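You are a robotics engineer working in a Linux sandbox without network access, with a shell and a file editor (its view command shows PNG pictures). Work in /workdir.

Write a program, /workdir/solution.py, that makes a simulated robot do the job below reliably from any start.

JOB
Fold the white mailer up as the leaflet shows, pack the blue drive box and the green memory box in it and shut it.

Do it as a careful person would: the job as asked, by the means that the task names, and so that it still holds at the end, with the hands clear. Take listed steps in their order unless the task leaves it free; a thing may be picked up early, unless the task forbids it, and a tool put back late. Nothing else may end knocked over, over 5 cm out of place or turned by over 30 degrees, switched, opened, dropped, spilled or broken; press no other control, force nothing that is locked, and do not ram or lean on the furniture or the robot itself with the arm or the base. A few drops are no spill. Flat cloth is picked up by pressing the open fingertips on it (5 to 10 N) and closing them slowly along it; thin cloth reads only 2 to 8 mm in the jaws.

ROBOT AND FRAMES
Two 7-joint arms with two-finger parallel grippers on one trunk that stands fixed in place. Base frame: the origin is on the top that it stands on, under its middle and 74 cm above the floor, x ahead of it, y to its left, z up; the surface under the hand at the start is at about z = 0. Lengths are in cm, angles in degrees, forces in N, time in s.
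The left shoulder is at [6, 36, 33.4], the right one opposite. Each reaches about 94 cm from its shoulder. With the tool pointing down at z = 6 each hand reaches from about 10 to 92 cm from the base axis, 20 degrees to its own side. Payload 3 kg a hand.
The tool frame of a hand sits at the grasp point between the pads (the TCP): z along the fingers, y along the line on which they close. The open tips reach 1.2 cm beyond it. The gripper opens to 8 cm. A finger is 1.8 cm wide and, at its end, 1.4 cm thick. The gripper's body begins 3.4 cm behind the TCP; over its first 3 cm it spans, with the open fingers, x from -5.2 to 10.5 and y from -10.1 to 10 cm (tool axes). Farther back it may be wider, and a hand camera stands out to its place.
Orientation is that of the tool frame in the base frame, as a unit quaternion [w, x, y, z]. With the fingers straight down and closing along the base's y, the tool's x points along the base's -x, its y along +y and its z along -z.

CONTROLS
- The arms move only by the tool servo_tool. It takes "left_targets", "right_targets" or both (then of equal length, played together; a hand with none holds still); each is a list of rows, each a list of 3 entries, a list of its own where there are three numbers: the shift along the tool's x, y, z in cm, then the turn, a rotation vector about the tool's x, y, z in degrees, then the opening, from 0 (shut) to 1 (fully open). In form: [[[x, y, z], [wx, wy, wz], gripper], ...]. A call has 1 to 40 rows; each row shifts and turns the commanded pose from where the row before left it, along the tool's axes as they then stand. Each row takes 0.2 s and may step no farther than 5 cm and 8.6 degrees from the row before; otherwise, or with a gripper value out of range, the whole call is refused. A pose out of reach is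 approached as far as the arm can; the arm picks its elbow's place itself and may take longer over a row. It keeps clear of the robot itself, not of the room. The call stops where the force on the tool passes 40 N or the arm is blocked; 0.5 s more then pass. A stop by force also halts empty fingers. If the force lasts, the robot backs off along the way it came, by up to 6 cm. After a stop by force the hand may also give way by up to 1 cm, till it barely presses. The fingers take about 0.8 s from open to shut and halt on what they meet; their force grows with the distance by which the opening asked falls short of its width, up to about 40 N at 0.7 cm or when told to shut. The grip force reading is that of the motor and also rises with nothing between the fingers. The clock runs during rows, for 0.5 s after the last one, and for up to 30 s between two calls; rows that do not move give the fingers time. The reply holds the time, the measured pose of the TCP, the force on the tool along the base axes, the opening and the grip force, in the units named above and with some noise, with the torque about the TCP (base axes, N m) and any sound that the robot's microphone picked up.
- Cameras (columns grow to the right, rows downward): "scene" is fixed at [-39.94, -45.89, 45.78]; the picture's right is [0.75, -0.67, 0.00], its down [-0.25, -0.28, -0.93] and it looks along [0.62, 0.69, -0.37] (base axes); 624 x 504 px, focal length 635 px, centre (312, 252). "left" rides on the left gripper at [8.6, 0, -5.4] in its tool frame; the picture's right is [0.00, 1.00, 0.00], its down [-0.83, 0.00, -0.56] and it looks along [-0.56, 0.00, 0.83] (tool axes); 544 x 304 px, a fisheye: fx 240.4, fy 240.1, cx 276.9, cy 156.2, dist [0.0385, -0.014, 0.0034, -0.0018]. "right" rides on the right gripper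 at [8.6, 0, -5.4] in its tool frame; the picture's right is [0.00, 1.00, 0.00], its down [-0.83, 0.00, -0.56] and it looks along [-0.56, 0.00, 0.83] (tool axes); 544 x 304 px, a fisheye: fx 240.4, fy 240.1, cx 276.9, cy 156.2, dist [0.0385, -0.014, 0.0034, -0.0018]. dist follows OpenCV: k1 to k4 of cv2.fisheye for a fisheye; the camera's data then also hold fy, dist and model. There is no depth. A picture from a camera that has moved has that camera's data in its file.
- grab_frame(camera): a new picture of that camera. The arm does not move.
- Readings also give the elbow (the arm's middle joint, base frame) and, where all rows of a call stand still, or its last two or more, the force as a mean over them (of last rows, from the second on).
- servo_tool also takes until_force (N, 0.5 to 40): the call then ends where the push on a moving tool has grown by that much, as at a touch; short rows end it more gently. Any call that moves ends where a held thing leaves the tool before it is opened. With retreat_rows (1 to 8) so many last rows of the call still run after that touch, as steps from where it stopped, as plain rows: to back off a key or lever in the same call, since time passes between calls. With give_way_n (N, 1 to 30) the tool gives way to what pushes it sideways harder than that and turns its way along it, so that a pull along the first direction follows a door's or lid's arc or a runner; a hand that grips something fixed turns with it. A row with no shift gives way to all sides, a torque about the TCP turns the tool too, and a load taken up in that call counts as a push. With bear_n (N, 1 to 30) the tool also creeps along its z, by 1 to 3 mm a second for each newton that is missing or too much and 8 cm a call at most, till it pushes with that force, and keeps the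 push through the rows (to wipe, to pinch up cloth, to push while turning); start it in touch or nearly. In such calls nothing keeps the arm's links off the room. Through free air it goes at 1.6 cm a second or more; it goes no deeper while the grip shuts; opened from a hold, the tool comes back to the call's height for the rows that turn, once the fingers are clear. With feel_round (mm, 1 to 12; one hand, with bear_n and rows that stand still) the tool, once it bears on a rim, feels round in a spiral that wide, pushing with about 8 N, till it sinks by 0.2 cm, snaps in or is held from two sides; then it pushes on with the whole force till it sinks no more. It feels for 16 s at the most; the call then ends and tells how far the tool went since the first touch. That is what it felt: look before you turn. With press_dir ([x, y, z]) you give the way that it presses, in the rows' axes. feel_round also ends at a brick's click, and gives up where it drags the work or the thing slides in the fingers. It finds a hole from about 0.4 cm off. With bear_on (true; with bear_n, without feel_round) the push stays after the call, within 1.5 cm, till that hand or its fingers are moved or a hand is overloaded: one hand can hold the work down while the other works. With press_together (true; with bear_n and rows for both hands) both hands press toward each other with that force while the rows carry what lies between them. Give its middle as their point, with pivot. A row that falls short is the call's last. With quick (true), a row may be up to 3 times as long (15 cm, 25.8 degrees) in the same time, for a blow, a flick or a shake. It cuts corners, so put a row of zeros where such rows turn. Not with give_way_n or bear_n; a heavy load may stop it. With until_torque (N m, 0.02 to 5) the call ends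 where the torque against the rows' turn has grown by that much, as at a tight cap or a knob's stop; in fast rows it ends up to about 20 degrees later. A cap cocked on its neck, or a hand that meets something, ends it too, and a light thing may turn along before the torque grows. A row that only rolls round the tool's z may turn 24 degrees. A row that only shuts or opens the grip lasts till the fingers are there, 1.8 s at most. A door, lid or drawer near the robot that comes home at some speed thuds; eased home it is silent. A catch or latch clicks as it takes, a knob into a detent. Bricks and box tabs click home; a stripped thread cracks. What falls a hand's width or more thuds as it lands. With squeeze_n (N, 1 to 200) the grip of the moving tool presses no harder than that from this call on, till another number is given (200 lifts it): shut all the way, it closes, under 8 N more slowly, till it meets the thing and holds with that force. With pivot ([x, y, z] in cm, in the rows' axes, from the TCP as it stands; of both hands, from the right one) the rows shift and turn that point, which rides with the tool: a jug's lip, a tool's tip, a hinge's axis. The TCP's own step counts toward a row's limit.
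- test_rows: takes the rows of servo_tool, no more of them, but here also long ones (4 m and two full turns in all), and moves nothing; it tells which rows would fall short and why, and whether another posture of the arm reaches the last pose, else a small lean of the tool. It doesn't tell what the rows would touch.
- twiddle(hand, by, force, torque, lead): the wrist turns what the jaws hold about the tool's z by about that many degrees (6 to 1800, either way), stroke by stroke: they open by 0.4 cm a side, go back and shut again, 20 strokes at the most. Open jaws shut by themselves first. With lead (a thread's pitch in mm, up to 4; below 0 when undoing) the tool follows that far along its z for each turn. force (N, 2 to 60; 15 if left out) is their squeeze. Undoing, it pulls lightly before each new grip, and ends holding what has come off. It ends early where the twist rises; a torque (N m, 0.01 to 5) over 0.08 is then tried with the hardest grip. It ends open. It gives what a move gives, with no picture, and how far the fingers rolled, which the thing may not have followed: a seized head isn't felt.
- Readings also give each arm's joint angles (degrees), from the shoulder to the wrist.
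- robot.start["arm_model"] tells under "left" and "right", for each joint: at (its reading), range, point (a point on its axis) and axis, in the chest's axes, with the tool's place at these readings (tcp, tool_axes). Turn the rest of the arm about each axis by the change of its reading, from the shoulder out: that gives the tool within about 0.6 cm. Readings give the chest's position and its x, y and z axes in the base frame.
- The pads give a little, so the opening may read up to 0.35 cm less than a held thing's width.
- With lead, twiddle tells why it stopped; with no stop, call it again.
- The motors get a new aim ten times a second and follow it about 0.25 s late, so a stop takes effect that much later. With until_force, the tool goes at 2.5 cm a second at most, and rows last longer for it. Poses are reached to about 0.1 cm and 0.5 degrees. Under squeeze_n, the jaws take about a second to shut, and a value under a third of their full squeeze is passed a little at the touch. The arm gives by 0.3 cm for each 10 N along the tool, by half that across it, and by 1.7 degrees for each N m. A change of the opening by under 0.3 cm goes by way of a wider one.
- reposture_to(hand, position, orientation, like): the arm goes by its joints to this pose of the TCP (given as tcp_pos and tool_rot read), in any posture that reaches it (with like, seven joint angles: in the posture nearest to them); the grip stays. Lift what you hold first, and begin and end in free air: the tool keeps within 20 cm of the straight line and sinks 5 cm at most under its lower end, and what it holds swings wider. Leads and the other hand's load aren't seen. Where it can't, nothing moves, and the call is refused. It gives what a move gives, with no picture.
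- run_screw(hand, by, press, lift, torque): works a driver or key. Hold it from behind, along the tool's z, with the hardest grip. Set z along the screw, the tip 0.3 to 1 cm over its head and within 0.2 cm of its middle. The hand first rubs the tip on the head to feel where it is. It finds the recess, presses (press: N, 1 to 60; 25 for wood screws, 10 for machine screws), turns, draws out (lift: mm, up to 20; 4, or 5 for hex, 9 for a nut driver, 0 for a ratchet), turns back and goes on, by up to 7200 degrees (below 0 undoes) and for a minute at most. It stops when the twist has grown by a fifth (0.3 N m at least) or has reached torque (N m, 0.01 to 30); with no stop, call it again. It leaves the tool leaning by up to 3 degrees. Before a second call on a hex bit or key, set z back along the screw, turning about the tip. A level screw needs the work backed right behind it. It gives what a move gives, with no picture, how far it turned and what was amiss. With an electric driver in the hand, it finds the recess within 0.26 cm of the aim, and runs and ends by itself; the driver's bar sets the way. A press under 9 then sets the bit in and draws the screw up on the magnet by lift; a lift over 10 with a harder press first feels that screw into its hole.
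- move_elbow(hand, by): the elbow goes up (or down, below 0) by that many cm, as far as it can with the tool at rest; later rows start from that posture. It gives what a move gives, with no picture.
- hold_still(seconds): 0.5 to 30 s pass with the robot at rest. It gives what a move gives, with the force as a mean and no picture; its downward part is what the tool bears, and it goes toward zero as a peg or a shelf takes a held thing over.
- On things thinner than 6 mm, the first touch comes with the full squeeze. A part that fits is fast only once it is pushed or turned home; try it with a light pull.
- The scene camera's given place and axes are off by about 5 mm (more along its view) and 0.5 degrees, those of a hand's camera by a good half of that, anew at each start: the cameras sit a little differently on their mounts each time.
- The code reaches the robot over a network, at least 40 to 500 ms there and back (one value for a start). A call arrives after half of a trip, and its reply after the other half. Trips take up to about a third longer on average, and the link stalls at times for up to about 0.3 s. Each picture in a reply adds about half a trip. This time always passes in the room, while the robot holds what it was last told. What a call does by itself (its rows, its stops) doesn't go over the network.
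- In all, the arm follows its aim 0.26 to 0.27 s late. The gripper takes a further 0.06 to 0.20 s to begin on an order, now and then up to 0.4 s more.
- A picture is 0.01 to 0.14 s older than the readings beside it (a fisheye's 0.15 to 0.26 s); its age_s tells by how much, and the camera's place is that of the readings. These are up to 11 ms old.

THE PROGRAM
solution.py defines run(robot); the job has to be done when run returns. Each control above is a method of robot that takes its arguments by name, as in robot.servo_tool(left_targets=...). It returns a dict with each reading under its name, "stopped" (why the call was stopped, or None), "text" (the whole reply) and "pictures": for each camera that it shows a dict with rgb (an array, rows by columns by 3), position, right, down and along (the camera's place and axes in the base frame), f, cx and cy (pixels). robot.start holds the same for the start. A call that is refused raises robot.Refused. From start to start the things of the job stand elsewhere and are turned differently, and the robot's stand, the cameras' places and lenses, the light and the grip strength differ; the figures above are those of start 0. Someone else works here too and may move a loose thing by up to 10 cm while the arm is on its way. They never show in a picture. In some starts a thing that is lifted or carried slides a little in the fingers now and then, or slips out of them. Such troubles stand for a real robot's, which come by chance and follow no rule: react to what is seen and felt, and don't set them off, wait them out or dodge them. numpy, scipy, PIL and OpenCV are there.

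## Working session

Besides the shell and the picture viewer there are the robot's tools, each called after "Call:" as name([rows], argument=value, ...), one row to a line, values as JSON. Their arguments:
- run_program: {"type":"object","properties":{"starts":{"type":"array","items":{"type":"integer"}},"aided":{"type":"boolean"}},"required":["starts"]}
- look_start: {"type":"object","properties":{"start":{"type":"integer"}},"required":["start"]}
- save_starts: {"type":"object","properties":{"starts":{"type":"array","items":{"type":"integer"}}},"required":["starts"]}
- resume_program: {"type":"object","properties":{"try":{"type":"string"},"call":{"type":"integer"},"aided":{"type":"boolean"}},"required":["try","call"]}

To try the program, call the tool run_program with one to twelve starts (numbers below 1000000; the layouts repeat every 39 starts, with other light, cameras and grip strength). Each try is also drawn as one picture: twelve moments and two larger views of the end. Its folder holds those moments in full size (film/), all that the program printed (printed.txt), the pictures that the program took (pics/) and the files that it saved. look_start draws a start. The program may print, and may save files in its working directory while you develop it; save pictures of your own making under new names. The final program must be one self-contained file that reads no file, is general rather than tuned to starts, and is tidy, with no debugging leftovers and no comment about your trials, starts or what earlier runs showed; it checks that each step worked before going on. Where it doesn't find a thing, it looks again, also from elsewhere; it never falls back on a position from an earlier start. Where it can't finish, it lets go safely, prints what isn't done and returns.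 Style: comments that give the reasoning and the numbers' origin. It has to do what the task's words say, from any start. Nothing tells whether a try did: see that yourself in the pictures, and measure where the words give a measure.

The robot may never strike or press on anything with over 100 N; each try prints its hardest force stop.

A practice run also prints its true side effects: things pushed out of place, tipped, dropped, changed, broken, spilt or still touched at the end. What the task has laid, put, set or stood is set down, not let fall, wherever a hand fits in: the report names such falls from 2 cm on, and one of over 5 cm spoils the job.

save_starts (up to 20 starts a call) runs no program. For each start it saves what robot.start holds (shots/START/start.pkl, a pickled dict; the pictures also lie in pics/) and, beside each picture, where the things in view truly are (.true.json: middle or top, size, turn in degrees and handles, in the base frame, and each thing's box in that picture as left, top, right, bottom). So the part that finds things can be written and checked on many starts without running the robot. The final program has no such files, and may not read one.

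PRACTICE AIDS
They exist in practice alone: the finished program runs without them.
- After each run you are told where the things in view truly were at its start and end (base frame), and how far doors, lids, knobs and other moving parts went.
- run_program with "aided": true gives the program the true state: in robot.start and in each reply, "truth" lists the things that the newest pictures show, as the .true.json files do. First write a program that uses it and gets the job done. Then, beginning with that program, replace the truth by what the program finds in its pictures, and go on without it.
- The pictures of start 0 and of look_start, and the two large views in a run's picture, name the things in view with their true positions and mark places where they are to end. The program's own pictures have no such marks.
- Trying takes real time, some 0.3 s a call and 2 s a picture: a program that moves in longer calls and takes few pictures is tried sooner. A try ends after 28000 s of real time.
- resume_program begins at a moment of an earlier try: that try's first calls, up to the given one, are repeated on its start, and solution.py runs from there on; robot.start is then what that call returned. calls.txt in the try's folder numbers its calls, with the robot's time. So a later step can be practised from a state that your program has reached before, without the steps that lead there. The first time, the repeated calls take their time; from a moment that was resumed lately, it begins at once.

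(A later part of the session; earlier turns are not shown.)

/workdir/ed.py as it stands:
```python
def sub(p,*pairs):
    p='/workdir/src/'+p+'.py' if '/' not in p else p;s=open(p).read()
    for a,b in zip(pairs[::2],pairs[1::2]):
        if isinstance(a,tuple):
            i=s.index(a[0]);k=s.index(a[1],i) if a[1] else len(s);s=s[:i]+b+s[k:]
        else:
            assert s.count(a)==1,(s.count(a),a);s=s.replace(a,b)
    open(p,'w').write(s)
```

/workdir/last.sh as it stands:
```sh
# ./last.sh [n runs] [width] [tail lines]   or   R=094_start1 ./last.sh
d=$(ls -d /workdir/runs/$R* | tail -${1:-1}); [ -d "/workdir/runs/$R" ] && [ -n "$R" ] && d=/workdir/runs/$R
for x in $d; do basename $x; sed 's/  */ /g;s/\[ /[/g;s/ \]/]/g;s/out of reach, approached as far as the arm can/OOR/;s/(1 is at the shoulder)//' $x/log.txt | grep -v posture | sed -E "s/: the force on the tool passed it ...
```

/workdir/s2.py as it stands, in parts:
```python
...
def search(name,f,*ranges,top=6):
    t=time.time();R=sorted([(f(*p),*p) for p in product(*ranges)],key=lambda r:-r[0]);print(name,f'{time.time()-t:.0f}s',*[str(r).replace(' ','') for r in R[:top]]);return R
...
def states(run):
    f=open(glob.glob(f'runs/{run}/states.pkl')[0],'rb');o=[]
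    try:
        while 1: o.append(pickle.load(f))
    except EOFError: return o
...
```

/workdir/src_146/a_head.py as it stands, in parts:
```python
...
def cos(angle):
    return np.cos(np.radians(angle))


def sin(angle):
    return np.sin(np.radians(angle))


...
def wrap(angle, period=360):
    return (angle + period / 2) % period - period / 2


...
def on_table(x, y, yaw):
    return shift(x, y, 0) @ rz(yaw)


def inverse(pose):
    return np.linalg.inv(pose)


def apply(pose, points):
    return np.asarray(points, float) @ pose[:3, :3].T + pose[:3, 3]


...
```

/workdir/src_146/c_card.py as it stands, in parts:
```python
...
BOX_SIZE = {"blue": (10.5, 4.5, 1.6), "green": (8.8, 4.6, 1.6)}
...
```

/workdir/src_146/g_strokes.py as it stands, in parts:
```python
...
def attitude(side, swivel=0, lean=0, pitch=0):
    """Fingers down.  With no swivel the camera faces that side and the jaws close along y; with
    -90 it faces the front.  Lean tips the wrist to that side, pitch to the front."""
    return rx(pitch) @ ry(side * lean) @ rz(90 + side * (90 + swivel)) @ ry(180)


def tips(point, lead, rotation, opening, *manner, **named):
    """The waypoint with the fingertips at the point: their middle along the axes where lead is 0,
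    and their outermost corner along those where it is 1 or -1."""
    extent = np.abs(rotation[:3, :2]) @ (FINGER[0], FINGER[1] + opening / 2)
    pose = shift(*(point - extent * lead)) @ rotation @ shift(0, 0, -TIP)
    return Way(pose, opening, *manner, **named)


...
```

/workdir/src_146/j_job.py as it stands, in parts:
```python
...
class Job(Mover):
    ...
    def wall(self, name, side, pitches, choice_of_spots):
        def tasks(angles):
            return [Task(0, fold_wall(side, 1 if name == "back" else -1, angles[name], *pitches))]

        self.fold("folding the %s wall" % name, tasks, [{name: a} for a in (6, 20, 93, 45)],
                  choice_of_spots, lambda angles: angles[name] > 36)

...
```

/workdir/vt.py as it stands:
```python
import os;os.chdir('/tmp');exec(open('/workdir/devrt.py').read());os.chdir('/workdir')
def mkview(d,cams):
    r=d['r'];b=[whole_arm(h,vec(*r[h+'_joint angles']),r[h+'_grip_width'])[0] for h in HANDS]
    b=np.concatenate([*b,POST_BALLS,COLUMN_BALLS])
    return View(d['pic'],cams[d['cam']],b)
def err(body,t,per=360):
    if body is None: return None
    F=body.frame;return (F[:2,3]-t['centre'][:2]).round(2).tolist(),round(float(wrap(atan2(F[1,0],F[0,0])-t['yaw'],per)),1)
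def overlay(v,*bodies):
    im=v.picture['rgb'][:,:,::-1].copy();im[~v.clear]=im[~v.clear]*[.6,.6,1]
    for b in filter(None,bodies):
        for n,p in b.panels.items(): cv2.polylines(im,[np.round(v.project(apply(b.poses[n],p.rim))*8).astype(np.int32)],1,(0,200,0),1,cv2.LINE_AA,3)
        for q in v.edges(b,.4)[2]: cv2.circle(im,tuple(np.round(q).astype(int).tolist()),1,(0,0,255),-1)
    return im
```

```bash
cd /workdir && cat src/g_strokes.py; sed -n 1,97p src/b_arm.py
```

```text
# ---------------------------------------------------------------- strokes
# All are given in the mailer's frame.  A crease that is held at an angle for some seconds
# springs back to about 0.65 of it less 8 degrees, so flaps are bent well past their place.

TIP = 1.22              # from the TCP to the end of the fingers
PALM = 3.45             # from the TCP back to the hand's body
FINGER = (0.89, 1.34)   # half the width of a fingertip, and its thickness
DWELL = 20              # rows, 4 s


def attitude(side, swivel=0, lean=0, pitch=0):
    """Fingers down.  With no swivel the camera faces that side and the jaws close along y; with
    -90 it faces the front.  Lean tips the wrist to that side, pitch to the front."""
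    return rx(pitch) @ ry(side * lean) @ rz(90 + side * (90 + swivel)) @ ry(180)


def tips(point, lead, rotation, opening, *manner, **named):
    """The waypoint with the fingertips at the point: their middle along the axes where lead is 0,
    and their outermost corner along those where it is 1 or -1."""
    extent = np.abs(rotation[:3, :2]) @ (FINGER[0], FINGER[1] + opening / 2)
    pose = shift(*(point - extent * lead)) @ rotation @ shift(0, 0, -TIP)
    return Way(pose, opening, *manner, **named)


def carried(way, motion, stride=1.5):
    return way._replace(pose=motion @ way.pose, stride=stride, force=0, grips=False)


def gripping(stroke):
    return stroke + [stroke[-1]._replace(grips=True)]


def bear_down(point, rotation, opening=0.4, force=21):
    """Press on the card.  The rotation has to be askew, for tips that lie flat catch and jerk."""
    def at(height, *manner):
        return tips(point + vec(0, 0, height), (0, 0, -1), rotation, opening, *manner)

    return [at(4), at(0.6, 1), at(-force / 33, 0.15, force)]


def drag(point, rotation, move):
    """Shift the flat blank with a corner of a fingertip; it follows by about 85 per cent."""
    stroke = bear_down(point, rotation, force=10)
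    motion = shift(*move / 0.85)
    return stroke + [carried(stroke[-1], motion, 0.6), carried(stroke[0], motion)]


def shove(points, rotation):
    """Push the flat blank by an edge, with a corner of the fingertips gliding on the table."""
    stroke = bear_down(points[0], rotation, force=5)
    glide = [carried(stroke[-1], shift(*point - points[0]), 0.4) for point in points[1:]]
    return stroke + glide + [carried(glide[-1], shift(0, 0, 4))]


def pry(side, crease, length, y, rotation, angle):
    """Raise a flap that lies flat: no finger gets under it, so it is pushed on its cut edge and
    taken up by friction, on an arc a little tighter than its own."""
    def at(out, height, *manner):
        return tips((side * (crease + out), y, height), (-side, 0, -1), rotation, 0, *manner)

    stroke = [at(length + 0.8, 4), at(length + 0.6, 0.5, 1), at(length + 0.6, -0.18, 0.1, 6),
              at(length - 0.33, -0.18, 0.1, 15)]
    for a in np.linspace(0, angle, 7)[1:]:
        radius = length - 0.35 + a / 300
        stroke.append(at(radius * cos(a), radius * sin(a) - 0.25 * cos(a), 0.6))
    return stroke


def fold_ear(side, end, angle, pitch):
    """Bend an ear of the flat back (end 1) or front wall (-1) to 140, so that it stays at 82."""
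    def at(out, height, lean=0):
        rotation = attitude(side, 0, lean, pitch)
        return tips((side * (8.5 + out), 7.7 * end, height), (-side, 0, -1), rotation, 0, 0.8)

    if angle < 16:
        stroke = pry(side, 8.5, 4.85, 7.7 * end, attitude(side, 0, -5, pitch), 58)
        stroke += [at(3.4, 4.5, -5), at(5, 3.1, -5)]
    else:
        stroke = [at(5.5, 6, -5)]
    # Now that the edge is off the table, the tip gets under it.
    stroke += [at(out, height, -2) for out, height in (
        (5.3, 1.5), (5.2, 0.4), (4.6, 0.4), (4, 1.3), (3.3, 2.1), (2, 2.9))]
    stroke += [at(3.8 * cos(a), 3.8 * sin(a)) for a in (90, 110, 130, 140)]
    return stroke + stroke[-1:] * DWELL + [at(-2, 4), at(1, 6)]


def ear_grip(side, end, angle, pitch, opening, rise=0, stride=0.8, swivel=-90):
    """The jaws across an ear that stands on its wall, with the wall at this angle."""
    along, off = 2.3, 3.9  # the ear's outer corner, which stays highest as the wall rises
    y = end * (5.4 + along * cos(angle) - off * sin(angle))
    z = CARD / 2 + along * sin(angle) + off * cos(angle) + rise
    x = side * (8.9 if opening > 3 else 8.5)  # a free ear leans outward
    return Way(shift(x, y, z) @ attitude(side, swivel, 0, pitch) @ shift(0, 0, -0.3), opening, stride)


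def take_ear(side, end, angle, pitch, swivel=-90):
    return gripping([ear_grip(side, end, angle, pitch, opening, rise, 1, swivel)
                     for opening, rise in ((4.8, 4), (4.8, 0), (2.4, 0), (0, 0), (0, 0))])


def fold_wall(side, end, angle, first, last):
    """Bend a wall to 93 by its ear, so that it stays at about 45.  The hand turns with it from
    the first to the last pitch; for the rest the ear swivels between the pads."""
    stroke = take_ear(side, end, angle, first)
    turned = min(angle + abs(last - first), 80)
    stroke += [ear_grip(side, end, angle + (turned - angle) * t, first + (last - first) * t, 0, -0.2 * t)
               for t in (0.2, 0.4, 0.6, 0.8, 1)]
    stroke += [ear_grip(side, end, a, last, 0, -0.35, 0.3) for a in ((turned + 93) / 2, 93)]
    stroke += stroke[-1:] * DWELL
    # A wall that is let snap back loses some of its fold.
    stroke += [ear_grip(side, end, 92 - a, last - end * a, 0) for a in (10, 20, 30, 42)]
    return stroke + [ear_grip(side, end, 50, last - end * 42, 4, rise, 1.5) for rise in (0, 0, 0, 5)]


def take_front(x, rotation, angle):
    """The jaws across the upright front wall, 2 cm deep."""
    wall = shift(x, -5.4, 0) @ rx(90 - angle)
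    return gripping([carried(tips((0, 0, z), (0, 0, 0), rotation, opening), wall)
                     for z, opening in ((8.5, 3.2), (4.1, 3.2), (4.1, 0), (4.1, 0))])


def take_side(side, pitch):
    """The jaws across a locked side, not so hard that they draw its tabs."""
    return [tips((8.5 * side, -1, z), (0, 0, 0), attitude(side, -90, 0, pitch), opening, 1.5, squeeze=14)
            for z, opening in [(8.5, 3.4), (3.8, 3.4)] + [(3.8, 0)] * 6]


def hold_front(side, angle):
    """Hold the mailer down by this end of its front wall, leaning out of the other hand's way."""
    hold = take_front(6.2 * side, attitude(side, 0, 17), angle)
    return hold + [carried(hold[-1], shift(0, 0, -0.3), 0.1)._replace(force=10)]


def carry(grip, motions):
    """Take the mailer along by a grip, and let go of it."""
    return (grip + [carried(grip[-1], motion) for motion in motions]
            + [carried(grip[k], motions[-1]) for k in (1, 1, 1, 0)])


def hold_walls(side, back, front):
    """With the hand lying level, set one finger on each ear of this side and close the jaws:
    friction draws both walls upright, and the mailer is held down."""
    def finger(angle):
        """Where a finger's lower inner edge is.  It rests on the ear's corner, and from 58 degrees
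        on with its outer edge on the bevel next to that."""
        along, off, inset = (3.95, 4.85, 0.25) if angle < 58.5 else (4.52, 3.92, FINGER[1])
        return 5.4 + along * cos(angle) - off * sin(angle) - inset, along * sin(angle) + off * cos(angle)

    def at(back, front, rise, front_lift, *manner):
        (y, z), (front_y, front_z) = finger(back), finger(front)
        opening = min(y + front_y, 8)
        pose = shift(7.9 * side, y, z + rise) @ attitude(side, 180, 78, atan2(z - front_z - front_lift, 8.5))
        return Way(pose @ shift(FINGER[0], -np.sign(pose[1, 1]) * opening / 2, -TIP), opening, *manner)

    # The ears' corners lie farther apart than the jaws open, so the back one is drawn in first.
    drawn = next(a for a in np.arange(back, 180, 0.5) if finger(a)[0] + finger(front)[0] <= 8)
    stroke = [at(back, front, 2.7, 1.2), at(back, front, 0.5, 1.2, 0.6), at(back, front, -0.3, 1.2, 0.15, 12)]
    stroke += [at(a, front, -0.3, 1.2, 0.15) for a in np.linspace(back, drawn, 4)[1:]]
    stroke += [at(drawn, front, -0.3, 0, 0.15), at(drawn, front, -0.5, 0, 0.15, 20)]
    stroke += [at(*angles, -0.5, 0, 0.15) for angles in np.linspace((drawn, front), (88.5, 90), 17)[1:]]
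    return stroke + [at(88.5, 90, -0.55, 0, 0.15, 20)]


def lift_side(side):
    """Raise a side's whole strip, straight; pushed lower down, it would bend at the wrong crease."""
    stroke = pry(side, 8.83, 12.1, -0.3, attitude(side, -90, -10, 3), 64)
    return stroke + stroke[-1:] * DWELL + [carried(stroke[-1], shift(x * side, 0, z))
                                           for x, z in ((3, -0.7), (6, -3), (8, 0))]


def roll_side(side, outer, top):
    """Stand a lifted side up, roll it over the ears and press its tabs into their slots.  `outer`
    and `top` are the angles that its first two creases have."""
    def at(x, z, opening, lean, *manner, **named):
        rotation = attitude(side, -90, lean)
        return tips((side * x, -0.3, z), (-side, 0, -1), rotation, opening, *manner, **named)

    if top < 35:
        first = np.clip(outer - 2, 8, 19)  # the tip has to come in under the strip's edge
        stroke = [at(22.5, 8, 0, -12), at(21.5, 12 * sin(first) - 1.3, 0, -12)]
        stroke += [at(9 + 12 * cos(a), 12 * sin(a) - 1.2, 0, max(0.3 * (a - 100), -12), 1)
                   for a in (first, 19, 30, 40, 50, 60, 70, 80, 90)]
        # Over the ears' edges, 6 cm up; the jaws open so that the other finger comes down outside.
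        stroke += [at(8.83 + 4.8 * cos(a), 6.15 + 4.8 * sin(a), (a - 90) / 17.6, 0, 0.7)
                   for a in (105, 120, 135, 150, 165, 178)]
        stroke += [at(3.9, 5, 5, 0, 0.5)]
    else:  # it has sprung back; the inner finger stays high till the outer one has stood it up
        crease, outer = shift(8.83 * side, 0, CARD / 2), max(outer, 45)
        stroke = [carried(at(3.9, z, opening, lean), crease @ ry(side * (90 - a)) @ inverse(crease), 0.7)
                  for z, opening, lean, a in [(11, 5, 0, outer),
                                              *np.linspace((5, 5, 0, outer), (4.8, 4.2, 22, 90), 5)]]
        stroke += [at(3.7, 5, 4.2, 0, 0.5)]
    stroke += [at(3.7, 4, 4.2, 0, 0.5), at(3.7, 2.3, 4.2, 0, 0.5)]
    # A hard pinch, rising, scrapes the tabs over the bottom.  A light one then keeps them over
    # their slots while the palm presses them in, and with none they go fully home.
    lock = [at(5.1, 2.3, 2.5, 0)] * 3 + [at(6.8, 2.3, 0, 0)] + [at(7.16, 2.4, 0, 0, 0.2)] * 6
    lock = [way._replace(squeeze=200) for way in lock]
    lock += [at(6.56, 2.3, 1.2, 0)] * 2 + [at(7.16, 2.3, 0, 0, squeeze=10)] * 7
    lock += [at(7.16, 1.4, 0, 0, 0.15, 22, squeeze=10)]
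    home = [at(6.56, 1.4, 1.2, 0)] * 3 + [at(6.56, 1.3, 1.2, 0, 0.15, 24)]
    # If the last crease has taken most of the bend, the top has to be pressed flat while the tabs
    # are off the bottom.  Walls that are held past upright wedge the strip, so the last tries are
    # made without the hold.
    again = home + lock[:3] + [at(5.1, 1.3, 2.5, 0, 0.15, 28), at(5.1, 2.3, 2.5, 0, 0.15)] + lock
    again = again + [at(6.56, 2.3, 1.2, 0, alone=True)] + again * 3
    stroke += lock + [way._replace(spare=True) for way in again] + home
    # A strip that has not locked would spring against jaws less wide, and be lifted by them.
    return stroke + [at(3.16, z, 8, 0, 1.5) for z in (2.3, 2.3, 2.3, 2.3, 11)]


def hold_side(side):
    """Hold the mailer down by the top of a locked side; a level hand is out of the lid's way."""
    return bear_down(vec(8.28 * side, 0, 6.2), attitude(side, 180, 82), 7.2, 19)


def fold_wing(side, lean):
    """Bend a wing of the upright lid to 150, so that it stays square.  One finger of the open hand
    pushes it: it begins low and far out and rubs toward the crease, else the lid would bend
    instead.  Half way the hand swivels, so that its body passes in front of the tuck flap."""
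    def at(x, y, swivel=0, pitch=15, z=10.5, stride=0.6):
        pose = shift(side * x, y, z) @ attitude(side, swivel - 90, lean, pitch)
        return Way(pose @ shift(0, np.sign(side * pose[0, 1]) * (4 + FINGER[1] / 2), -TIP), 8, stride)

    stroke = [at(15.2, 8.6, 0, -4, 11.8), at(12.7, 8.7, 0, -4, stride=1), at(12.7, 7.2, 0, -4),
              at(12.3, 5.3, 15, -2), at(11.7, 4.1, 38, 4), at(10.9, 3.5, 45, 9), at(9.5, 3, 45),
              at(8.4, 2.9, 32), at(7.4, 3, 14), at(6.2, 3.3), at(5, 4.35)]
    stroke += stroke[-1:] * DWELL
    return stroke + [at(6.1, 3.1), at(7.8, 2), at(10, 2), at(12, 0.7, z=13.8, stride=2)]


def fold_tuck(side, lean, lid):
    """Pinch the tuck flap from above and turn it about its crease; `lid` is the lid's pose."""
    def at(angle, off, opening, stride=1):
        crease = lid @ shift(2 * side, 21.75, CARD / 2) @ rx(angle - 90)
        return carried(tips((0, 0, off), (0, 0, 0), attitude(side, 0, lean), opening), crease, stride)

    stroke = gripping([at(0, 8, 5), at(0, 2.4, 5), at(0, 2.4, 0), at(0, 2.4, 0)])
    stroke += [at(angle, 2.4, 0) for angle in range(10, 51, 10)]
    stroke += stroke[-1:] * DWELL + [at(angle, 2.4, 0) for angle in (38, 26)]
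    return stroke + [at(26, 2.4, 5)] * 3 + [at(26, 8, 5)]


def square_tuck(side, lean, tuck):
    """Bend the tuck flap to 100 by the palm on its edge; `tuck` is its pose."""
    def palm(y, z, stride):
        pose = shift(2 * side, y + 1, z + 0.27 + 1.7 * sin(lean)) @ attitude(side, 0, lean, 15)
        return Way(pose @ shift(0, 0, PALM), 8, stride)

    _, y, z = apply(tuck, (0, 26.95, CARD / 2))
    stroke = [palm(y, z + 7, 2), palm(y, z + 0.5, 1), palm(y, z - 0.5, 0.2), palm(1.4, 15.9, 0.3)]
    return stroke + stroke[-1:] * DWELL + [palm(1.6, 19, 0.4)]


def shut_lid(side, lean):
    """One finger bears on the lid and the other draws the tuck flap in, like thumb and forefinger.
    The flap keeps some of its spring, so that its rub on the front wall holds the lid down."""
    def at(slope, along, opening, stride=0.5):
        """The back finger's edge on the lid, this far from its crease."""
        point = 2 * side, 5.8 - along * cos(slope), 6.15 + along * sin(slope)
        way = tips(point, (0, 0, -1), attitude(side, 0, lean, 1), opening)
        return carried(way, shift(0, -opening / 2, -0.13), stride)

    stroke = [at(100, 14, 8, 1)] + [at(slope, 9, 8, 1) for slope in range(100, 39, -10)] + [at(32, 9.2, 8)]
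    stroke += [at(32, 9.2, 6.1)] * 2 + [at(33, 4.8, 6.1, 0.4), at(28, 4.5, 6.1, 0.2), at(18, 4.5, 6.1, 0.2)]
    stroke += [at(12, 7, 6.1, 0.4), at(3, 8.5, 6.1, 0.4), at(-0.5, 8.5, 6.1, 0.2)]
    return stroke + stroke[-1:] * DWELL + [at(10, 8.5, 6.1, 0.2), at(45, 12, 6.1, 1)]


def pick(along, rotation):
    """Take a box across its width; in the box's own frame."""
    return [tips((along, 0, z), (0, 0, -1), rotation, opening, stride) for z, opening, stride in (
        (8, 8, 2.5), (2.5, 8, 2.5), (0.5, 8, 0.5), (0.5, 0, 1), (0.5, 0, 1), (4, 0, 1))]


def put(grip, width, height, away=(0, 0, 1)):
    """Set down a box held by this grip, coming from `away`; in the frame where it is to lie."""
    def at(distance, opening, stride):
        return Way(shift(*vec(*away) * distance) @ grip, opening, stride)

    return [at(height, 0, 1), at(1.2, 0, 1), at(0.1, 0, 0.3),
            *[at(0.1, width + 0.7, 1)] * 4, at(8, width + 0.7, 1.5)]


def pack(colour):
    """Ways to put a box into the mailer.  The hand's body is twice as wide as the mailer is deep,
    so only the short green box can be laid on the bottom, from front to back.  The blue one
    goes across it, with the hand pitched to pass between the lid and the front wall."""
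    if colour == "green":
        grips = [tips((0, 0.3, z), (0, 0, 0), attitude(1, -90, 0, pitch), 0)
                 for pitch, z in ((8, 1.95), (16, 2.3))]
    else:
        grips = [tips((0, 0.5, 4.15), (0, 0, 0), attitude(side, swivel, 0, 26), 0)
                 for swivel in (-24, 156) for side in (1, -1)]
    return [put(grip.pose, BOX_SIZE[colour][1], 8, (0, -0.2, 1)) for grip in grips]


def centre_box(colour, x, y):
    """Drag a box in the mailer away from the front and side walls, where the lid's flaps go down.
    The hand stays 2.4 cm off the middle, so that the low end of its body dips in beside the far side."""
    side, off = np.copysign(1, x), np.clip(abs(x) + 1.5, 2.4, 5.2)
    top = vec(side * off, np.clip(y, -1.5, 0), 1.9 if colour == "green" else 3.5)
    stroke = drag(top, attitude(side, -90, -7, 7), vec(0.85 * side * (2.4 - off), 1.3, 0))
    over_rim = shift(0, -1, 4)
    return [carried(stroke[0], over_rim), *stroke, carried(stroke[-1], over_rim)]

# ---------------------------------------------------------------- the arms
# Link lengths and joint ranges are those of robot.start["arm_model"].  The left arm's
# readings mirror the right arm's, so one chain serves both.

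SHOULDER = vec(6, -36, 33.4)
UPPER_ARM, FOREARM, ELBOW_OFFSET, WRIST_OFFSET, HAND_LENGTH = 31.6, 38.4, 8.25, 8.8, 20.7
JOINT_LOW = vec(-164, -99, -164, 55, -164, -33, -209)  # a straighter arm swings its elbow at will
JOINT_HIGH = vec(164, 99, 164, 174, 164, 179, 119)
MIRROR = {"left": vec(1, -1, 1), "right": vec(1, 1, 1)}


def cross(a, b):
    """As np.cross, which is too slow for the planner's many small arrays."""
    return a.take((1, 2, 0), -1) * b.take((2, 0, 1), -1) - a.take((2, 0, 1), -1) * b.take((1, 2, 0), -1)


def swung(v, axis, angle):
    """v, at right angles to the axis, turned about it."""
    return v * cos(angle)[..., None] + cross(axis, v) * sin(angle)[..., None]


def angle_about(axis, a, b):
    return atan2(dot(cross(a, b), axis), dot(a, b))


def chain(hand, joints):
    """For postures (n, 7): the tool's poses, a point on each joint's axis, and the axes."""
    q = np.atleast_2d(joints).T
    axes = [np.tile(vec(0, 1, 0), (q.shape[1], 1)), np.tile(vec(0, 0, 1), (q.shape[1], 1))]
    # Each axis is the last but one, turned about the last; joint 6 counts the same way as 4.
    for angle in q:
        axes.append(swung(axes[-2], axes[-1], angle))
    tool_y, axes = axes[-1], np.stack(axes[1:-1], 1)
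    z3, z4, z5, z6, z7 = axes[:, 2], axes[:, 3], axes[:, 4], axes[:, 5], axes[:, 6]
    shoulder = SHOULDER + 0 * z3
    elbow = shoulder + UPPER_ARM * z3 + ELBOW_OFFSET * cross(z4, z3)
    wrist = elbow + FOREARM * z5 - ELBOW_OFFSET * cross(z4, z5)
    flange = wrist + WRIST_OFFSET * cross(z7, z6)
    mirror = MIRROR[hand]
    poses = np.tile(np.eye(4), (len(z3), 1, 1))
    columns = cross(tool_y, z7), tool_y * mirror[1], z7, flange + HAND_LENGTH * z7
    poses[:, :3] = np.stack(columns, -1) * mirror[:, None]
    points = np.stack([shoulder, shoulder, shoulder, elbow, wrist, wrist, flange], 1)
    return poses, points * mirror, axes * mirror


def postures(hand, pose, spacing=4):
    """All postures within the joints' ranges that give this pose, sampled along joint 7."""
    mirror = MIRROR[hand]
    x, y, z, tcp = pose[:3].T * mirror
    y = y * mirror[1]
    q7 = np.repeat(np.arange(JOINT_LOW[6], JOINT_HIGH[6], spacing), 4)
    wrist_branch = np.resize([1, 1, -1, -1], len(q7))
    shoulder_branch = np.resize([1, -1], len(q7))
    offset = np.outer(sin(q7), y) - np.outer(cos(q7), x)
    z6 = np.outer(sin(q7), x) + np.outer(cos(q7), y)
    reach = tcp - HAND_LENGTH * z - WRIST_OFFSET * offset - SHOULDER
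    span, toward = norm(reach), unit(reach)
    # The triangle shoulder, elbow, wrist fixes joint 4 and the forearm's angle to its base line.
    upper, fore = np.hypot(UPPER_ARM, ELBOW_OFFSET), np.hypot(FOREARM, ELBOW_OFFSET)
    q4 = (180 + atan2(ELBOW_OFFSET, UPPER_ARM) + atan2(ELBOW_OFFSET, FOREARM)
          - acos((upper ** 2 + fore ** 2 - span ** 2) / (2 * upper * fore)))
    slant = acos((fore ** 2 + span ** 2 - upper ** 2) / (2 * fore * span))
    slant += atan2(ELBOW_OFFSET, FOREARM)
    ratio = cos(slant) / np.hypot(toward @ z, dot(toward, offset))
    q6 = wrap(atan2(dot(toward, offset), toward @ z) + wrist_branch * acos(ratio))
    z5 = np.outer(cos(q6), z) + sin(q6)[:, None] * offset
    z4 = unit(cross(toward, z5))
    z3 = swung(z5, z4, -q4)
    q1 = atan2(z3[:, 1] * shoulder_branch, z3[:, 0] * shoulder_branch)
    z2 = np.stack([-sin(q1), cos(q1), 0 * q1], 1)
    q = np.stack([q1, shoulder_branch * acos(z3[:, 2]), angle_about(z3, z2, z4), q4,
                  angle_about(z5, z4, z6), q6, q7], 1)
    return q[(np.abs(ratio) < 1) & np.all((q > JOINT_LOW) & (q < JOINT_HIGH), 1)]


def follow(hand, joints, poses):
    """How postures (n, 7) go along tool poses with the least joint motion, as the servo does."""
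    q, track = np.array(joints, float), []
    for pose in poses:
        for _ in range(8):
            now, points, axes = chain(hand, q)
            axes = axes * MIRROR[hand][1]
            twist = cross(now[:, :3, :3].transpose(0, 2, 1), pose[:3, :3].T).sum(1) / 2
            error = np.concatenate([(pose[:3, 3] - now[:, :3, 3]) / 20, twist], 1)
            jacobian = np.concatenate([cross(axes, now[:, None, :3, 3] - points) / 20, axes], 2)
            gram = jacobian.transpose(0, 2, 1) @ jacobian + 1e-4 * np.eye(6)
            step = np.degrees(jacobian @ np.linalg.solve(gram, error[..., None]))[..., 0]
            # Near a singular posture only short steps end where the real arm does.
            size = np.abs(step).max(1, keepdims=True)
            q = q + step / np.maximum(size / 6, 1)
            if not np.any((size[:, 0] > 3) & np.all((q > JOINT_LOW) & (q < JOINT_HIGH), 1)):
                break
        track.append(q)
    return np.stack(track, 1)
```

```bash
cd /workdir && cat t10.py; grep -n "transfer blue" runs/147_start115[345]/log.txt; grep -n "BOXES\b" -A4 src/c_card.py | head -20
```

```text
from s2 import *
import sys
run,a,b_=sys.argv[1],int(sys.argv[2]),int(sys.argv[3]);name={'g':'green memory box','b':'blue drive box','m':'white mailer'}[sys.argv[4]]
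for r in states(run):
    if a<=r['n']<=b_:
        T={t['name']:t for t in r.get('truth',[])};g=T.get(name,{})
        print(r['n'],*[(h[0],np.round(r[h+'_tcp_pos'],1).tolist(),np.round(r[h+'_contact_force']).astype(int).tolist(),r[h+'_grip_width']) for h in HANDS if r[h+'_tcp_pos'][2]<30],g.get('centre'),g.get('yaw'),g.get('tilt'),(r['stopped'] or '')[:17])
runs/147_start1153/log.txt:3:27 <transfer blue left 1.8 tilt42 [ 25.  35. 135.] [ 38.  40. -90.]
runs/147_start1153/log.txt:26:268 <transfer blue left 1.5 tilt0 [ 38.  40. -91.] [ 48.  48. -90.]
runs/147_start1153/log.txt:27:279 <transfer blue left 2.1 tilt0 [ 48.  48. -90.] [34. 52.  0.]
runs/147_start1153/log.txt:28:289 <transfer blue left 2.6 tilt0 [34. 52. -0.] [ 26.   5. 108.]
runs/147_start1154/log.txt:3:27 <transfer blue left 1.4 tilt30 [ 28.  35. -70.] [ 37.  36. 135.]
runs/147_start1154/log.txt:26:267 <transfer blue left 2.1 tilt0 [ 37.  36. 134.] [ 27.   5. 108.]
runs/147_start1155/log.txt:2:17 <transfer blue right 2.0 tilt30 [  23.  -26. -156.] [31. 28. 90.]
runs/147_start1155/log.txt:25:236 <transfer blue right 2.8 tilt0 [31. 28. 89.] [ 24.   5. 108.]
58:BOXES = {colour: {"box": Panel(rectangle(-a / 2, a / 2, -b / 2, b / 2), thickness=height)}
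59-         for colour, (a, b, height) in BOX_SIZE.items()}
60-ON_EDGE = {colour: {"box": Panel(rectangle(-a / 2, a / 2, -b / 2, b / 2), thickness=height)}
61-           for colour, (a, height, b) in BOX_SIZE.items()}
62-RIM = 6.2  # height of the folded mailer's walls
```

```bash
cd /workdir && python3 t10.py 147_start1153 292 302 b; echo; python3 t10.py 147_start1154 270 280 b; echo;  python3 t10.py 147_start1155 239 249 b; grep -n "BOX_SIZE =" src/c_card.py; grep -n "def transfer" -A62 src/i_move.py | sed -n 1,140p; grep -n "def hand_balls" -B22 -A12 src/d_plan.py
```

```text
293 ('l', [33.8, 51.6, 5.3], [0, 0, 0], 4.33) [33.8, 51.6, 4.3] 179.0 0 
294 ('l', [31.5, 37.9, 9.2], [0, 0, 0], 4.33) [31.2, 37.8, 8.3] 151.0 17 
295 ('l', [30.0, 26.7, 12.1], [0, 0, 0], 4.33) [29.7, 26.6, 11.2] 123.0 20 
296 ('l', [27.5, 5.3, 13.4], [0, 0, 0], 4.33) [27.1, 5.3, 12.5] 86.0 26 
297 ('l', [27.6, 5.2, 13.4], [-1, 0, 0], 5.19) [25.5, 4.6, 2.7] 87.0 0 
298 ('l', [25.4, 2.0, 21.2], [-1, -1, 0], 5.19) [25.5, 4.6, 2.7] 87.0 0 
299 ('l', [25.1, 0.4, 27.7], [1, 0, 0], 5.19) [25.5, 4.6, 2.7] 87.0 0 
301 ('l', [33.3, 5.2, 16.6], [-1, -1, 0], 5.19) [25.5, 4.6, 2.7] 87.0 0 
302 ('l', [32.9, 4.5, 9.7], [0, 0, 0], 5.19) [25.5, 4.6, 2.7] 87.0 0 

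270 ('l', [40.1, 29.2, 18.7], [0, 0, 1], 7.97) [37.0, 35.9, 0.8] -45.0 0 
271 ('l', [36.9, 35.5, 9.2], [1, 0, 0], 7.97) [37.0, 35.9, 0.8] -45.0 0 
273 ('l', [37.2, 35.7, 5.2], [0, 0, 0], 4.36) [37.1, 35.9, 4.3] -46.0 0 
274 ('l', [33.6, 27.7, 9.2], [0, 0, -1], 4.36) [33.4, 27.7, 8.3] -60.0 9 
275 ('l', [31.5, 19.6, 11.9], [0, 0, -1], 4.36) [31.3, 19.6, 11.0] -75.0 16 
276 ('l', [28.4, 5.3, 13.3], [-1, 0, 0], 4.36) [28.1, 5.3, 12.5] -93.0 26 
277 ('l', [28.4, 5.3, 13.3], [0, 0, 0], 5.19) [26.5, 4.6, 2.7] -92.0 0 
278 ('l', [28.8, 0.9, 21.0], [0, 0, 0], 5.19) [26.5, 4.6, 2.7] -92.0 0 
279 ('l', [28.8, 1.5, 27.7], [0, 0, 0], 5.19) [26.5, 4.6, 2.7] -92.0 0 

239 ('r', [37.0, -12.5, 19.4], [-1, 0, 0], 8.01) [30.5, 28.2, 0.8] -89.0 0 
240 ('r', [30.6, 28.0, 9.2], [0, 1, 0], 8.01) [30.5, 28.2, 0.8] -89.0 0 
242 ('r', [30.4, 28.4, 5.3], [0, 0, 0], 4.36) [30.4, 28.2, 4.4] -89.0 0 
243 ('r', [29.4, 21.2, 9.4], [0, 1, 0], 4.36) [29.5, 21.2, 8.4] -39.0 11 
244 ('r', [28.0, 14.4, 12.0], [0, 0, 0], 4.36) [27.9, 14.5, 11.0] 15.0 20 
245 ('r', [25.6, 5.6, 13.1], [-1, 1, -1], 4.36) [25.2, 5.6, 12.2] 86.0 25 
246 ('r', [25.8, 5.6, 13.1], [1, 1, 0], 5.17) [23.7, 5.2, 2.7] 86.0 0 
247 ('r', [26.0, 2.8, 18.4], [0, -1, 0], 5.17) [23.7, 5.2, 2.7] 86.0 0 
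248 ('r', [23.1, 0.6, 27.8], [0, 0, 0], 5.17) [23.7, 5.2, 2.7] 86.0 0 
57:BOX_SIZE = {"blue": (10.5, 4.5, 1.6), "green": (8.8, 4.6, 1.6)}
192:    def transfer_plans(self, colour, taking, putting, mailer):
193-        """Ways to join two plans.  A box may slip and tumble, so it had better stay well within the
194-        bare table, the more so the higher it is."""
195-        def strays(flight):
196-            lack = [2 + way.pose[2, 3] / 4 - self.table_round(way.pose, [(0, 0, 0)]) for way in flight]
197-            return np.clip(lack, 0, 4).sum() / 4
198-
199-        hand, room = taking.hand, self.bystanders(colour, mailer)
200-        before, after = poses_of(taking.frame, taking.stroke), poses_of(putting.frame, putting.stroke)
201-        load = apply(inverse(taking.stroke[3].pose), list(product((-4, -1.3, 1.3, 4), (-1.2, 1.2), [0.8])))
202-        for flight in sorted(flights(hand, before[-1], after[0]), key=strays):
203-            poses = [flight[0].pose]
204-            for way in flight[1:-1]:
205-                poses += line(poses[-1], way.pose, 3, 15)
206-            # The leaflet is so light that it would be swept along unfelt, so it gets a wider berth.
207-            berth = np.minimum(np.arange(len(poses) - 1), 1.8)
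208-            free = room.round_hand(poses[1:], BOX_SIZE[colour][1], np.insert(load, 3, 1.3, 1), berth) + 0.8
209-            if free > 1:
210-                tracks, ratings = self.tracks(hand, before + poses + after, [mailer])
211-                for track, rating in zip(tracks[:1], ratings):
212-                    rating = min(rating, free, 0.8 + 2 / (1 + strays(flight)))
213-                    yield Transfer(rating, taking._replace(starts={hand: track[0]}), flight, putting)
214-
215-    def holds(self, hand, colour):
216-        return abs(self.rig.width(hand) + 0.2 - BOX_SIZE[colour][1]) < 0.6
217-
218:    def transfer(self, colour, plan):
219-        _, taking, flight, putting = plan
220-        hand, planned = taking.hand, taking.frame
221-        self.rig.set_jaws(hand, 8)
222-        self.take_places(taking)
223-        if not self.spot_box(colour, [self.snap(hand)], 6):
224-            raise Mishap("the box is no longer where it was")
225-        x, y, yaw = spot_of(inverse(planned) @ self.boxes[colour].frame)
226-        if np.hypot(x, y) > 2 or abs(wrap(yaw, 180)) > 10 or self.is_on_edge(colour):
227-            raise Mishap("the box has been moved")
228-        origin = planned @ on_table(x, y, wrap(yaw, 180))
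229-        self.rig.perform(hand, origin, taking.stroke)
230-        try:
231-            for leg in (flight[1:4], flight[4:7], flight[7:], []):
232-                if not self.holds(hand, colour):
233-                    raise Mishap("the box is not in the jaws")
234-                self.rig.play(hand, leg)
235-                self.boxes[colour] = self.boxes[colour].at(shift(*self.rig.pose(hand)[:2, 3], 0))
236-            self.rig.perform(hand, putting.frame, putting.stroke)
237-            self.boxes[colour] = self.boxes[colour].at(putting.frame)
238-        except Mishap:
239-            if self.holds(hand, colour):  # it is put back rather than let fall
240-                flown = np.argmin([norm((way.pose - self.rig.pose(hand))[:2, 3]) for way in flight])
241-                self.rig.play(hand, flight[flown::-1])
242-                self.rig.perform(hand, origin, put(taking.stroke[3].pose, BOX_SIZE[colour][1], 3.5))
243-                self.boxes[colour] = self.boxes[colour].at(origin)
244-            raise
245-
246-    def taken_cells(self, colour):
247-        taken = ~self.free | footprint(POST_BALLS[:1], 6) | footprint(COLUMN_BALLS, 10)
248-        for name, box in self.boxes.items():
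249-            taken |= footprint(box.points(), 5) & (name != colour)
250-        return taken
251-
252-    def draw_out(self, colour):
253-        """Drag a box into the open from where no hand can grip it.  One on its edge falls flat."""
254-        seemed_on_edge = self.is_on_edge(colour)
255-        self.search_box(colour)
256-        if seemed_on_edge and not self.is_on_edge(colour):  # a slanting view can deceive
257-            return
258-        box = self.boxes[colour]
259-        panel = box.panels["box"]
260-        # The fingertip goes on its middle, or near an arm's foot or the leaflet on its outer end.
261-        tops = [(panel.rim.max(0) - 0.8) * (x, y, 0) for x, y in product((0, 1, -1), repeat=2)]
262-        top = max(apply(box.frame @ shift(0, 0, 2 * panel.half), tops),
263-                  key=lambda p: min(gap(np.append(p, 0)[None], BERTH_BALLS), self.fixed.query(p)[0] - 5, 3))
264-        taken = self.taken_cells(colour) | footprint(self.mailer.points(), 0)
265-
266-        def hindrance(move):
267-            """It should end 32 to 38 cm from a shoulder, a hand's breadth from other things, and
268-            not where it has had to be dragged from before."""
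269-            swept, end = np.concatenate([box.points() + move * t for t in (0.4, 0.7, 1)]), top + move
270-            reach = min(norm((end - SHOULDER * MIRROR[hand])[:2]) for hand in HANDS)
271-            return (np.sum(taken & footprint(swept, 0)) + max(32 - reach, 0, reach - 38) + norm(move) / 10
272-                    + sum(max(13 - tree.query(end)[0], 0) for tree in (room.fixed, room.work))
273-                    + sum(3 * max(6 - norm(end - place), 0) for place in self.bad_places)
274-                    + 10 * self.is_on_edge(colour) * abs(unit(move) @ box.frame[:3, 0]))
275-
276-        def plan_drag(move):
277-            strokes = (drag(top, rz(yaw) @ attitude(1, 0, lean, 4), move)
278-                       for lean in (30, -30, -48, -62, 12) for yaw in range(0, 360, 30))
279-            plan = best_of(self.plan_beside(room, np.eye(4), hand, stroke)
280-                           for stroke in strokes for hand in HANDS)
1-# ---------------------------------------------------------------- keeping clear
2-# The robot is modelled by balls (x, y, z, radius).  Sizes come from the stated size of the
3-# gripper and from pictures of the links.
4-
5-HAND_BALLS = np.array(
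6-    [(0, y, z, r) for y in np.linspace(-7.8, 7.8, 7) for z, r in ((-5.6, 2.4), (-8.5, 2.9))]
7-    + [(0, 6.3, -12.5, 2.7), (0, -6.3, -12.5, 2.7), (0, 0, -12.7, 4.5), (0, 0, -16.7, 4.5),
8-       (0, 0, -20.7, 4.6), (0, 0, -24.3, 4.6), (-3.5, 0, -6, 2.2), (6, 0, -8, 1.2),
9-       (9.1, 0, -6.4, 2.1)])
10-POST_BALLS = np.array(
11-    [(0, 0, 1.5, 5.3), (0, 0, 6, 3.6)] + [(x, 0, 9.5, 2.3) for x in (-8, -4, 0, 2.7, 5.3)]
12-    + [(-0.18 * (z - 9), 0, z, 2.3) for z in range(12, 80, 4)])
13-# The low parts of an arm's foot, the column on it, and the berth that the robot gives to both.
14-FOOT_BALLS, COLUMN_BALLS, BERTH_BALLS = (np.concatenate([balls, balls * vec(1, -1, 1, 1)]) for balls in (
15-    [(6, -36, 1, 6.9), (1, -36, 3, 6.5)] + list(product((6, 3, 0, -2.5), (-29.2, -42.8), [0], [2.6])),
16-    [(6, -36, z, 6) for z in (6, 10, 14, 18, 23, 28, 33.4)], [(6, -36, z, 10.3) for z in (2, 7.5, 13)]))
17-FIXED_BALLS = np.concatenate([POST_BALLS, COLUMN_BALLS, BERTH_BALLS])
18-
19-RANDOM = np.random.default_rng(0)
20-
21-
22:def hand_balls(poses, opening=None, load=()):
23-    """Balls of the hand at poses (n, 4, 4); with an opening, those of the fingers too."""
24-    balls = [*HAND_BALLS, *load]
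25-    if opening is not None:
26-        for s in (1, -1):
27-            balls += [(0, s * (opening / 2 + 0.67), 0.3, 1), (0, s * (opening / 2 + 1.5), -2, 1.3)]
28-    balls = np.array(balls)
29-    centres = balls[:, :3] @ poses[:, :3, :3].transpose(0, 2, 1) + poses[:, None, :3, 3]
30-    return np.concatenate([centres, 0 * centres[..., :1] + balls[:, 3:]], -1)
31-
32-
33-def arm_balls(hand, joints):
34-    """Tool poses, balls from shoulder to elbow, and balls from there to the wrist."""
```

```bash
cd /workdir && ls runs/147_start1154/job*.pkl | tr '\n' ' '; cat mk.sh; ./mk.sh 147_start1154 267 '
j.look()
rig=j.rig;play=Rig.play.__get__(rig)
def f(h,ways):
    if len(ways)!=9: return play(h,ways)
    for w in ways:
        play(h,[w]);t=j.spy.T["blue drive box"];I=inverse(j.spy.M())
        j.show("w",[h]);log("   box",np.round(apply(I,t["centre"]),2).tolist(),t["tilt"], "aim",np.round((inverse(j.mailer.frame)@w.pose@shift(0,0,TIP))[:3,3],2).tolist())
rig.play=f
j.pack("blue")
'
```

```text
runs/147_start1154/job100.pkl runs/147_start1154/job114.pkl runs/147_start1154/job123.pkl runs/147_start1154/job139.pkl runs/147_start1154/job148.pkl runs/147_start1154/job167.pkl runs/147_start1154/job18.pkl runs/147_start1154/job182.pkl runs/147_start1154/job204.pkl runs/147_start1154/job212.pkl runs/147_start1154/job231.pkl runs/147_start1154/job255.pkl runs/147_start1154/job267.pkl runs/147_start1154/job280.pkl runs/147_start1154/job287.pkl runs/147_start1154/job302.pkl runs/147_start1154/job310.pkl runs/147_start1154/job324.pkl runs/147_start1154/job330.pkl runs/147_start1154/job342.pkl runs/147_start1154/job358.pkl runs/147_start1154/job363.pkl runs/147_start1154/job55.pkl runs/147_start1154/job62.pkl runs/147_start1154/job80.pkl runs/147_start1154/job86.pkl runs/147_start1154/job93.pkl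 # ./mk.sh 'code'  (fresh start)   or   ./mk.sh RUN CALL 'code'  (resume); code goes into run(), j = job
if [ $# -eq 1 ]; then H="j=Dev(robot)"; C="$1"; else H="j=resume(robot,'$1',$2)"; C="$3"; fi
printf "exec(open('/workdir/devrt.py').read())\n@guard\ndef run(robot):\n    %s;rig=j.rig\n" "$H" > /workdir/solution.py; echo "$C" | sed 's/^/    /' >> /workdir/solution.py
```

Call:
resume_program(try="147_start1154", call=267, aided=true)

```text
start 1154: the program ran to its end; ended at 854 s after 23 calls; force stops 0; side effects: none; picture: runs/148_start1154/film.png
truly, at the start (base frame, cm): white mailer middle [13.1, 10.4, 0.2], turned -86.0 degrees; blue drive box middle [28.4, 35.5, 0.8], turned 110.0 degrees; white mailer inside top [13.5, 10.4, 0.3], turned -86.0 degrees; green memory box middle [13.9, -18.6, 0.8], turned 28.0 degrees; mailer leaflet middle [51.4, 18.2, 13.3], turned -97.0 degrees; white mailer tuck flap middle [37.4, 12.0, 0.2], turned to -0.0 degrees (shut 90.0, open 0.0); white mailer left lid wing middle [29.0, 21.3, 0.2], turned to 0.0 degrees (shut 90.0, open 0.0); insulating tape middle [66.0, -21.0, 1.0], turned -90.0 degrees; white mailer left back ear middle [20.6, 21.8, 0.2], turned to 0.0 degrees (shut 90.0, open 0.0); white mailer right lid wing middle [30.3, 1.7, 0.2], turned to 0.0 degrees (shut 90.0, open 0.0); white mailer left inner wall middle [11.9, 28.7, 0.2], turned to 0.0 degrees (shut 90.0, open 0.0); white mailer lid middle [29.6, 11.5, 0.2], turned to -0.0 degrees (shut 90.0, open 0.0); white mailer left wall top middle [12.1, 25.5, 0.2], turned to 0.0 degrees (shut 90.0, open 0.0)
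truly, at the end (base frame, cm): white mailer middle [27.1, 4.9, 0.2], turned 108.0 degrees; blue drive box middle [26.4, 4.8, 2.7], turned -93.0 degrees; white mailer inside top [26.7, 4.7, 0.3], turned 108.0 degrees; green memory box middle [26.9, 4.7, 1.1], turned 18.0 degrees; white mailer tuck flap middle [19.7, 2.5, 19.0], turned to 0.0 degrees (shut 90.0, open 0.0); white mailer lid middle [20.7, 2.8, 11.2], turned to -1.4 degrees (shut 90.0, open 0.0); white mailer left lid wing middle [23.7, -6.6, 11.3], turned to 0.2 degrees (shut 90.0, open 0.0); white mailer left wall top middle [29.7, -3.3, 6.1], turned to 86.5 degrees (shut 90.0, open 0.0); white mailer right lid wing middle [17.7, 12.2, 11.3], turned to 0.2 degrees (shut 90.0, open 0.0); white mailer right wall top middle [24.5, 13.0, 6.1], turned to 89.2 degrees (shut 90.0, open 0.0); white mailer left inner wall middle [29.6, -2.9, 3.2], turned to 92.8 degrees (shut 90.0, open 0.0); white mailer left outer wall middle [29.8, -3.6, 3.1], turned to 89.5 degrees (shut 90.0, open 0.0); white mailer front wall middle [32.6, 6.6, 3.1], turned to 83.6 degrees (shut 90.0, open 0.0); white mailer back wall middle [21.7, 3.1, 3.1], turned to 83.7 degrees (shut 90.0, open 0.0); white mailer right inner wall middle [24.6, 12.6, 3.2], turned to 90.1 degrees (shut 90.0, open 0.0); white mailer right front ear middle [27.7, 14.0, 3.2], turned to 89.4 degrees (shut 90.0, open 0.0)
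truly, parts that move: white mailer tuck flap turns from 90 (shut) to 0 (open) degrees: -0 at the start, -0 to -0 on the way, 0 at the end; white mailer left lid wing turns from 90 (shut) to 0 (open) degrees: 0 at the start, 0 to 0.3 on the way, 0.2 at the end; white mailer left back ear turns from 90 (shut) to 0 (open) degrees: 0 at the start, 0 to 143.9 on the way, 89.4 at the end; white mailer right lid wing turns from 90 (shut) to 0 (open) degrees: 0 at the start, 0 to 0.2 on the way, 0.2 at the end; white mailer left inner wall turns from 90 (shut) to 0 (open) degrees: 0 at the start, 0 to 111.6 on the way, 92.8 at the end; white mailer lid turns from 90 (shut) to 0 (open) degrees: -0 at the start, -3.9 to 0.1 on the way, -1.4 at the end; white mailer left wall top turns from 90 (shut) to 0 (open) degrees: 0 at the start, -0.8 to 90.5 on the way, 86.5 at the end; white mailer back wall turns from 90 (shut) to 0 (open) degrees: -0 at the start, -0.1 to 87 on the way, 83.7 at the end
```

```bash
cd /workdir && ./last.sh 1 150
```

```text
148_start1154
269 t804 see [26.8 4.8 108.5] |
269 <transfer blue L2.1 tilt0 [37. 36. 134.] [27. 5. 108.]
279 w l:[-0. -1. 12.1] F[0. -0. -0.] w4.4 lt86 li93
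 box [0.33, -1.26, 12.4] 26 aim [-0.0, -1.1, 12.15]
280 w l:[-0. -1. 12.1] F[0. -0. 0.] w4.4 
 box [0.33, -1.26, 12.4] 26 aim [-0.0, -1.1, 12.15]
281 w l:[-0. 0.3 5.2] F[0. 1. 1.] w4.4 
 box [0.35, 0.1, 5.5] 26 aim [-0.0, 0.26, 5.35]
282 w l:[-0.1 0.6 4.2] F[1. -0. -1.] w4.4
 box [0.19, 0.25, 4.5] 26 aim [-0.0, 0.48, 4.25]
283 w l:[-0.1 0.5 4.3] F[1. 0. 3.] w5.2 [0. -0.4 -1.5] L-4
 box [0.11, 0.7, 2.7] 0 aim [-0.0, 0.48, 4.25]
284 w l:[-0.1 0.5 4.3] F[0. -1. 2.] w5.2 [0. -0.4 -1.5] 
 box [0.11, 0.7, 2.7] 0 aim [-0.0, 0.48, 4.25]
285 w l:[-0.1 0.5 4.3] F[0. -1. 2.] w5.2 [0. -0.4 -1.5] 
 box [0.11, 0.7, 2.7] 0 aim [-0.0, 0.48, 4.25]
286 w l:[-0.1 0.5 4.3] F[1. -0. 3.] w5.2 [0. -0.4 -1.5] 
 box [0.11, 0.7, 2.7] 0 aim [-0.0, 0.48, 4.25]
287 w l:[-0. -1.1 12.1] F[-0. 1. -0.] w5.2 
 box [0.12, 0.7, 2.7] 0 aim [-0.0, -1.1, 12.15]
290 t854 L2.1 see [27.1 4.9 107.5] |
```

```bash
cd /workdir && cat > t11.py <<'EOF'
from s2 import *
import sys,glob,re
rows=[]
for d in sorted(sum([glob.glob('runs/%s_start*'%r) for r in sys.argv[1:]],[])):
    run=d[5:];last=None
    try: S=list(states(run))
    except Exception: continue
    for r in S:
        T={t['name']:t for t in r.get('truth',[])}
        if all(k in T for k in('white mailer','blue drive box','green memory box')) and abs(T['blue drive box']['centre'][2]-2.7)<.3 and T.get('white mailer lid',{}).get('now',99)<20: last=T
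    if not last: continue
    m=last['white mailer'];I=inverse(on_table(*m['centre'][:2],m['yaw']));o=[]
    for n,c in(('blue drive box','blue'),('green memory box','green')):
        b=last[n];p=apply(I,b['centre']);a=wrap(b['yaw']-m['yaw'],180);L,W,_=BOX_SIZE[c]
        o+=[p[0],p[1],a,p[1]-abs(L/2*sin(a))-abs(W/2*cos(a))]
    end=re.findall(r'END.*',open(d+'/log.txt').read())
    B=re.search(r'B\d+>(\d+)',end[-1]) if end else None
    rows.append(o+[int(B[1]) if B else 0]);
    if len(sys.argv)==2: print(run,np.round(o,1),end[-1:] )
R=np.array(rows);print(len(R))
for k,n in enumerate('bx by ba bfront gx gy ga gfront'.split()): print(n,np.percentile(R[:,k],[0,5,25,50,75,95,100]).round(2))
for sel,n in((R[:,8]>89,'B91'),((R[:,8]<89)&(R[:,8]>0),'B85')):
    if sel.any(): print(n,sel.sum(),R[sel].mean(0).round(2))
EOF
python3 t11.py 140 141 142 143 144 145 147
```

```text
35
bx [-0.3 -0.2 -0.   0.1  0.2  0.4  0.6]
by [0.5 0.5 0.6 0.7 0.8 0.9 1. ]
ba [-22.  -22.  -21.  -20.   19.5  21.   21. ]
bfront [-3.6 -3.5 -3.4 -3.3 -3.1 -3.  -2.9]
gx [-0.3 -0.2 -0.1 -0.   0.1  0.2  0.2]
gy [-0.1  0.1  0.3  0.4  0.6  0.7  0.8]
ga [-90.  -90.  -90.  -90.  -89.  -88.7  89. ]
gfront [-4.5 -4.3 -4.1 -4.  -3.8 -3.7 -3.6]
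B91 30 [  0.1   0.7  -9.9  -3.2  -0.    0.4 -83.7  -4.   91. ]
B85 4 [  0.    0.6   0.5  -3.3   0.    0.4 -89.8  -4.   85.8]
```

```bash
cd /workdir && python3 - <<'EOF'
from ed import sub
sub('g_strokes','''tips((0, 0.5, 4.15), (0, 0, 0), attitude(side, swivel, 0, 26), 0)''','''tips((0, 0.1, 3.72), (0, 0, 0), attitude(side, swivel, 0, 23), 0)''',
'''    goes across it, with the hand pitched to pass between the lid and the front wall."""''','''    goes across it, front edge first, for the hand is pitched to pass between lid and front wall."""''')
EOF
```

```text
(no output)
```

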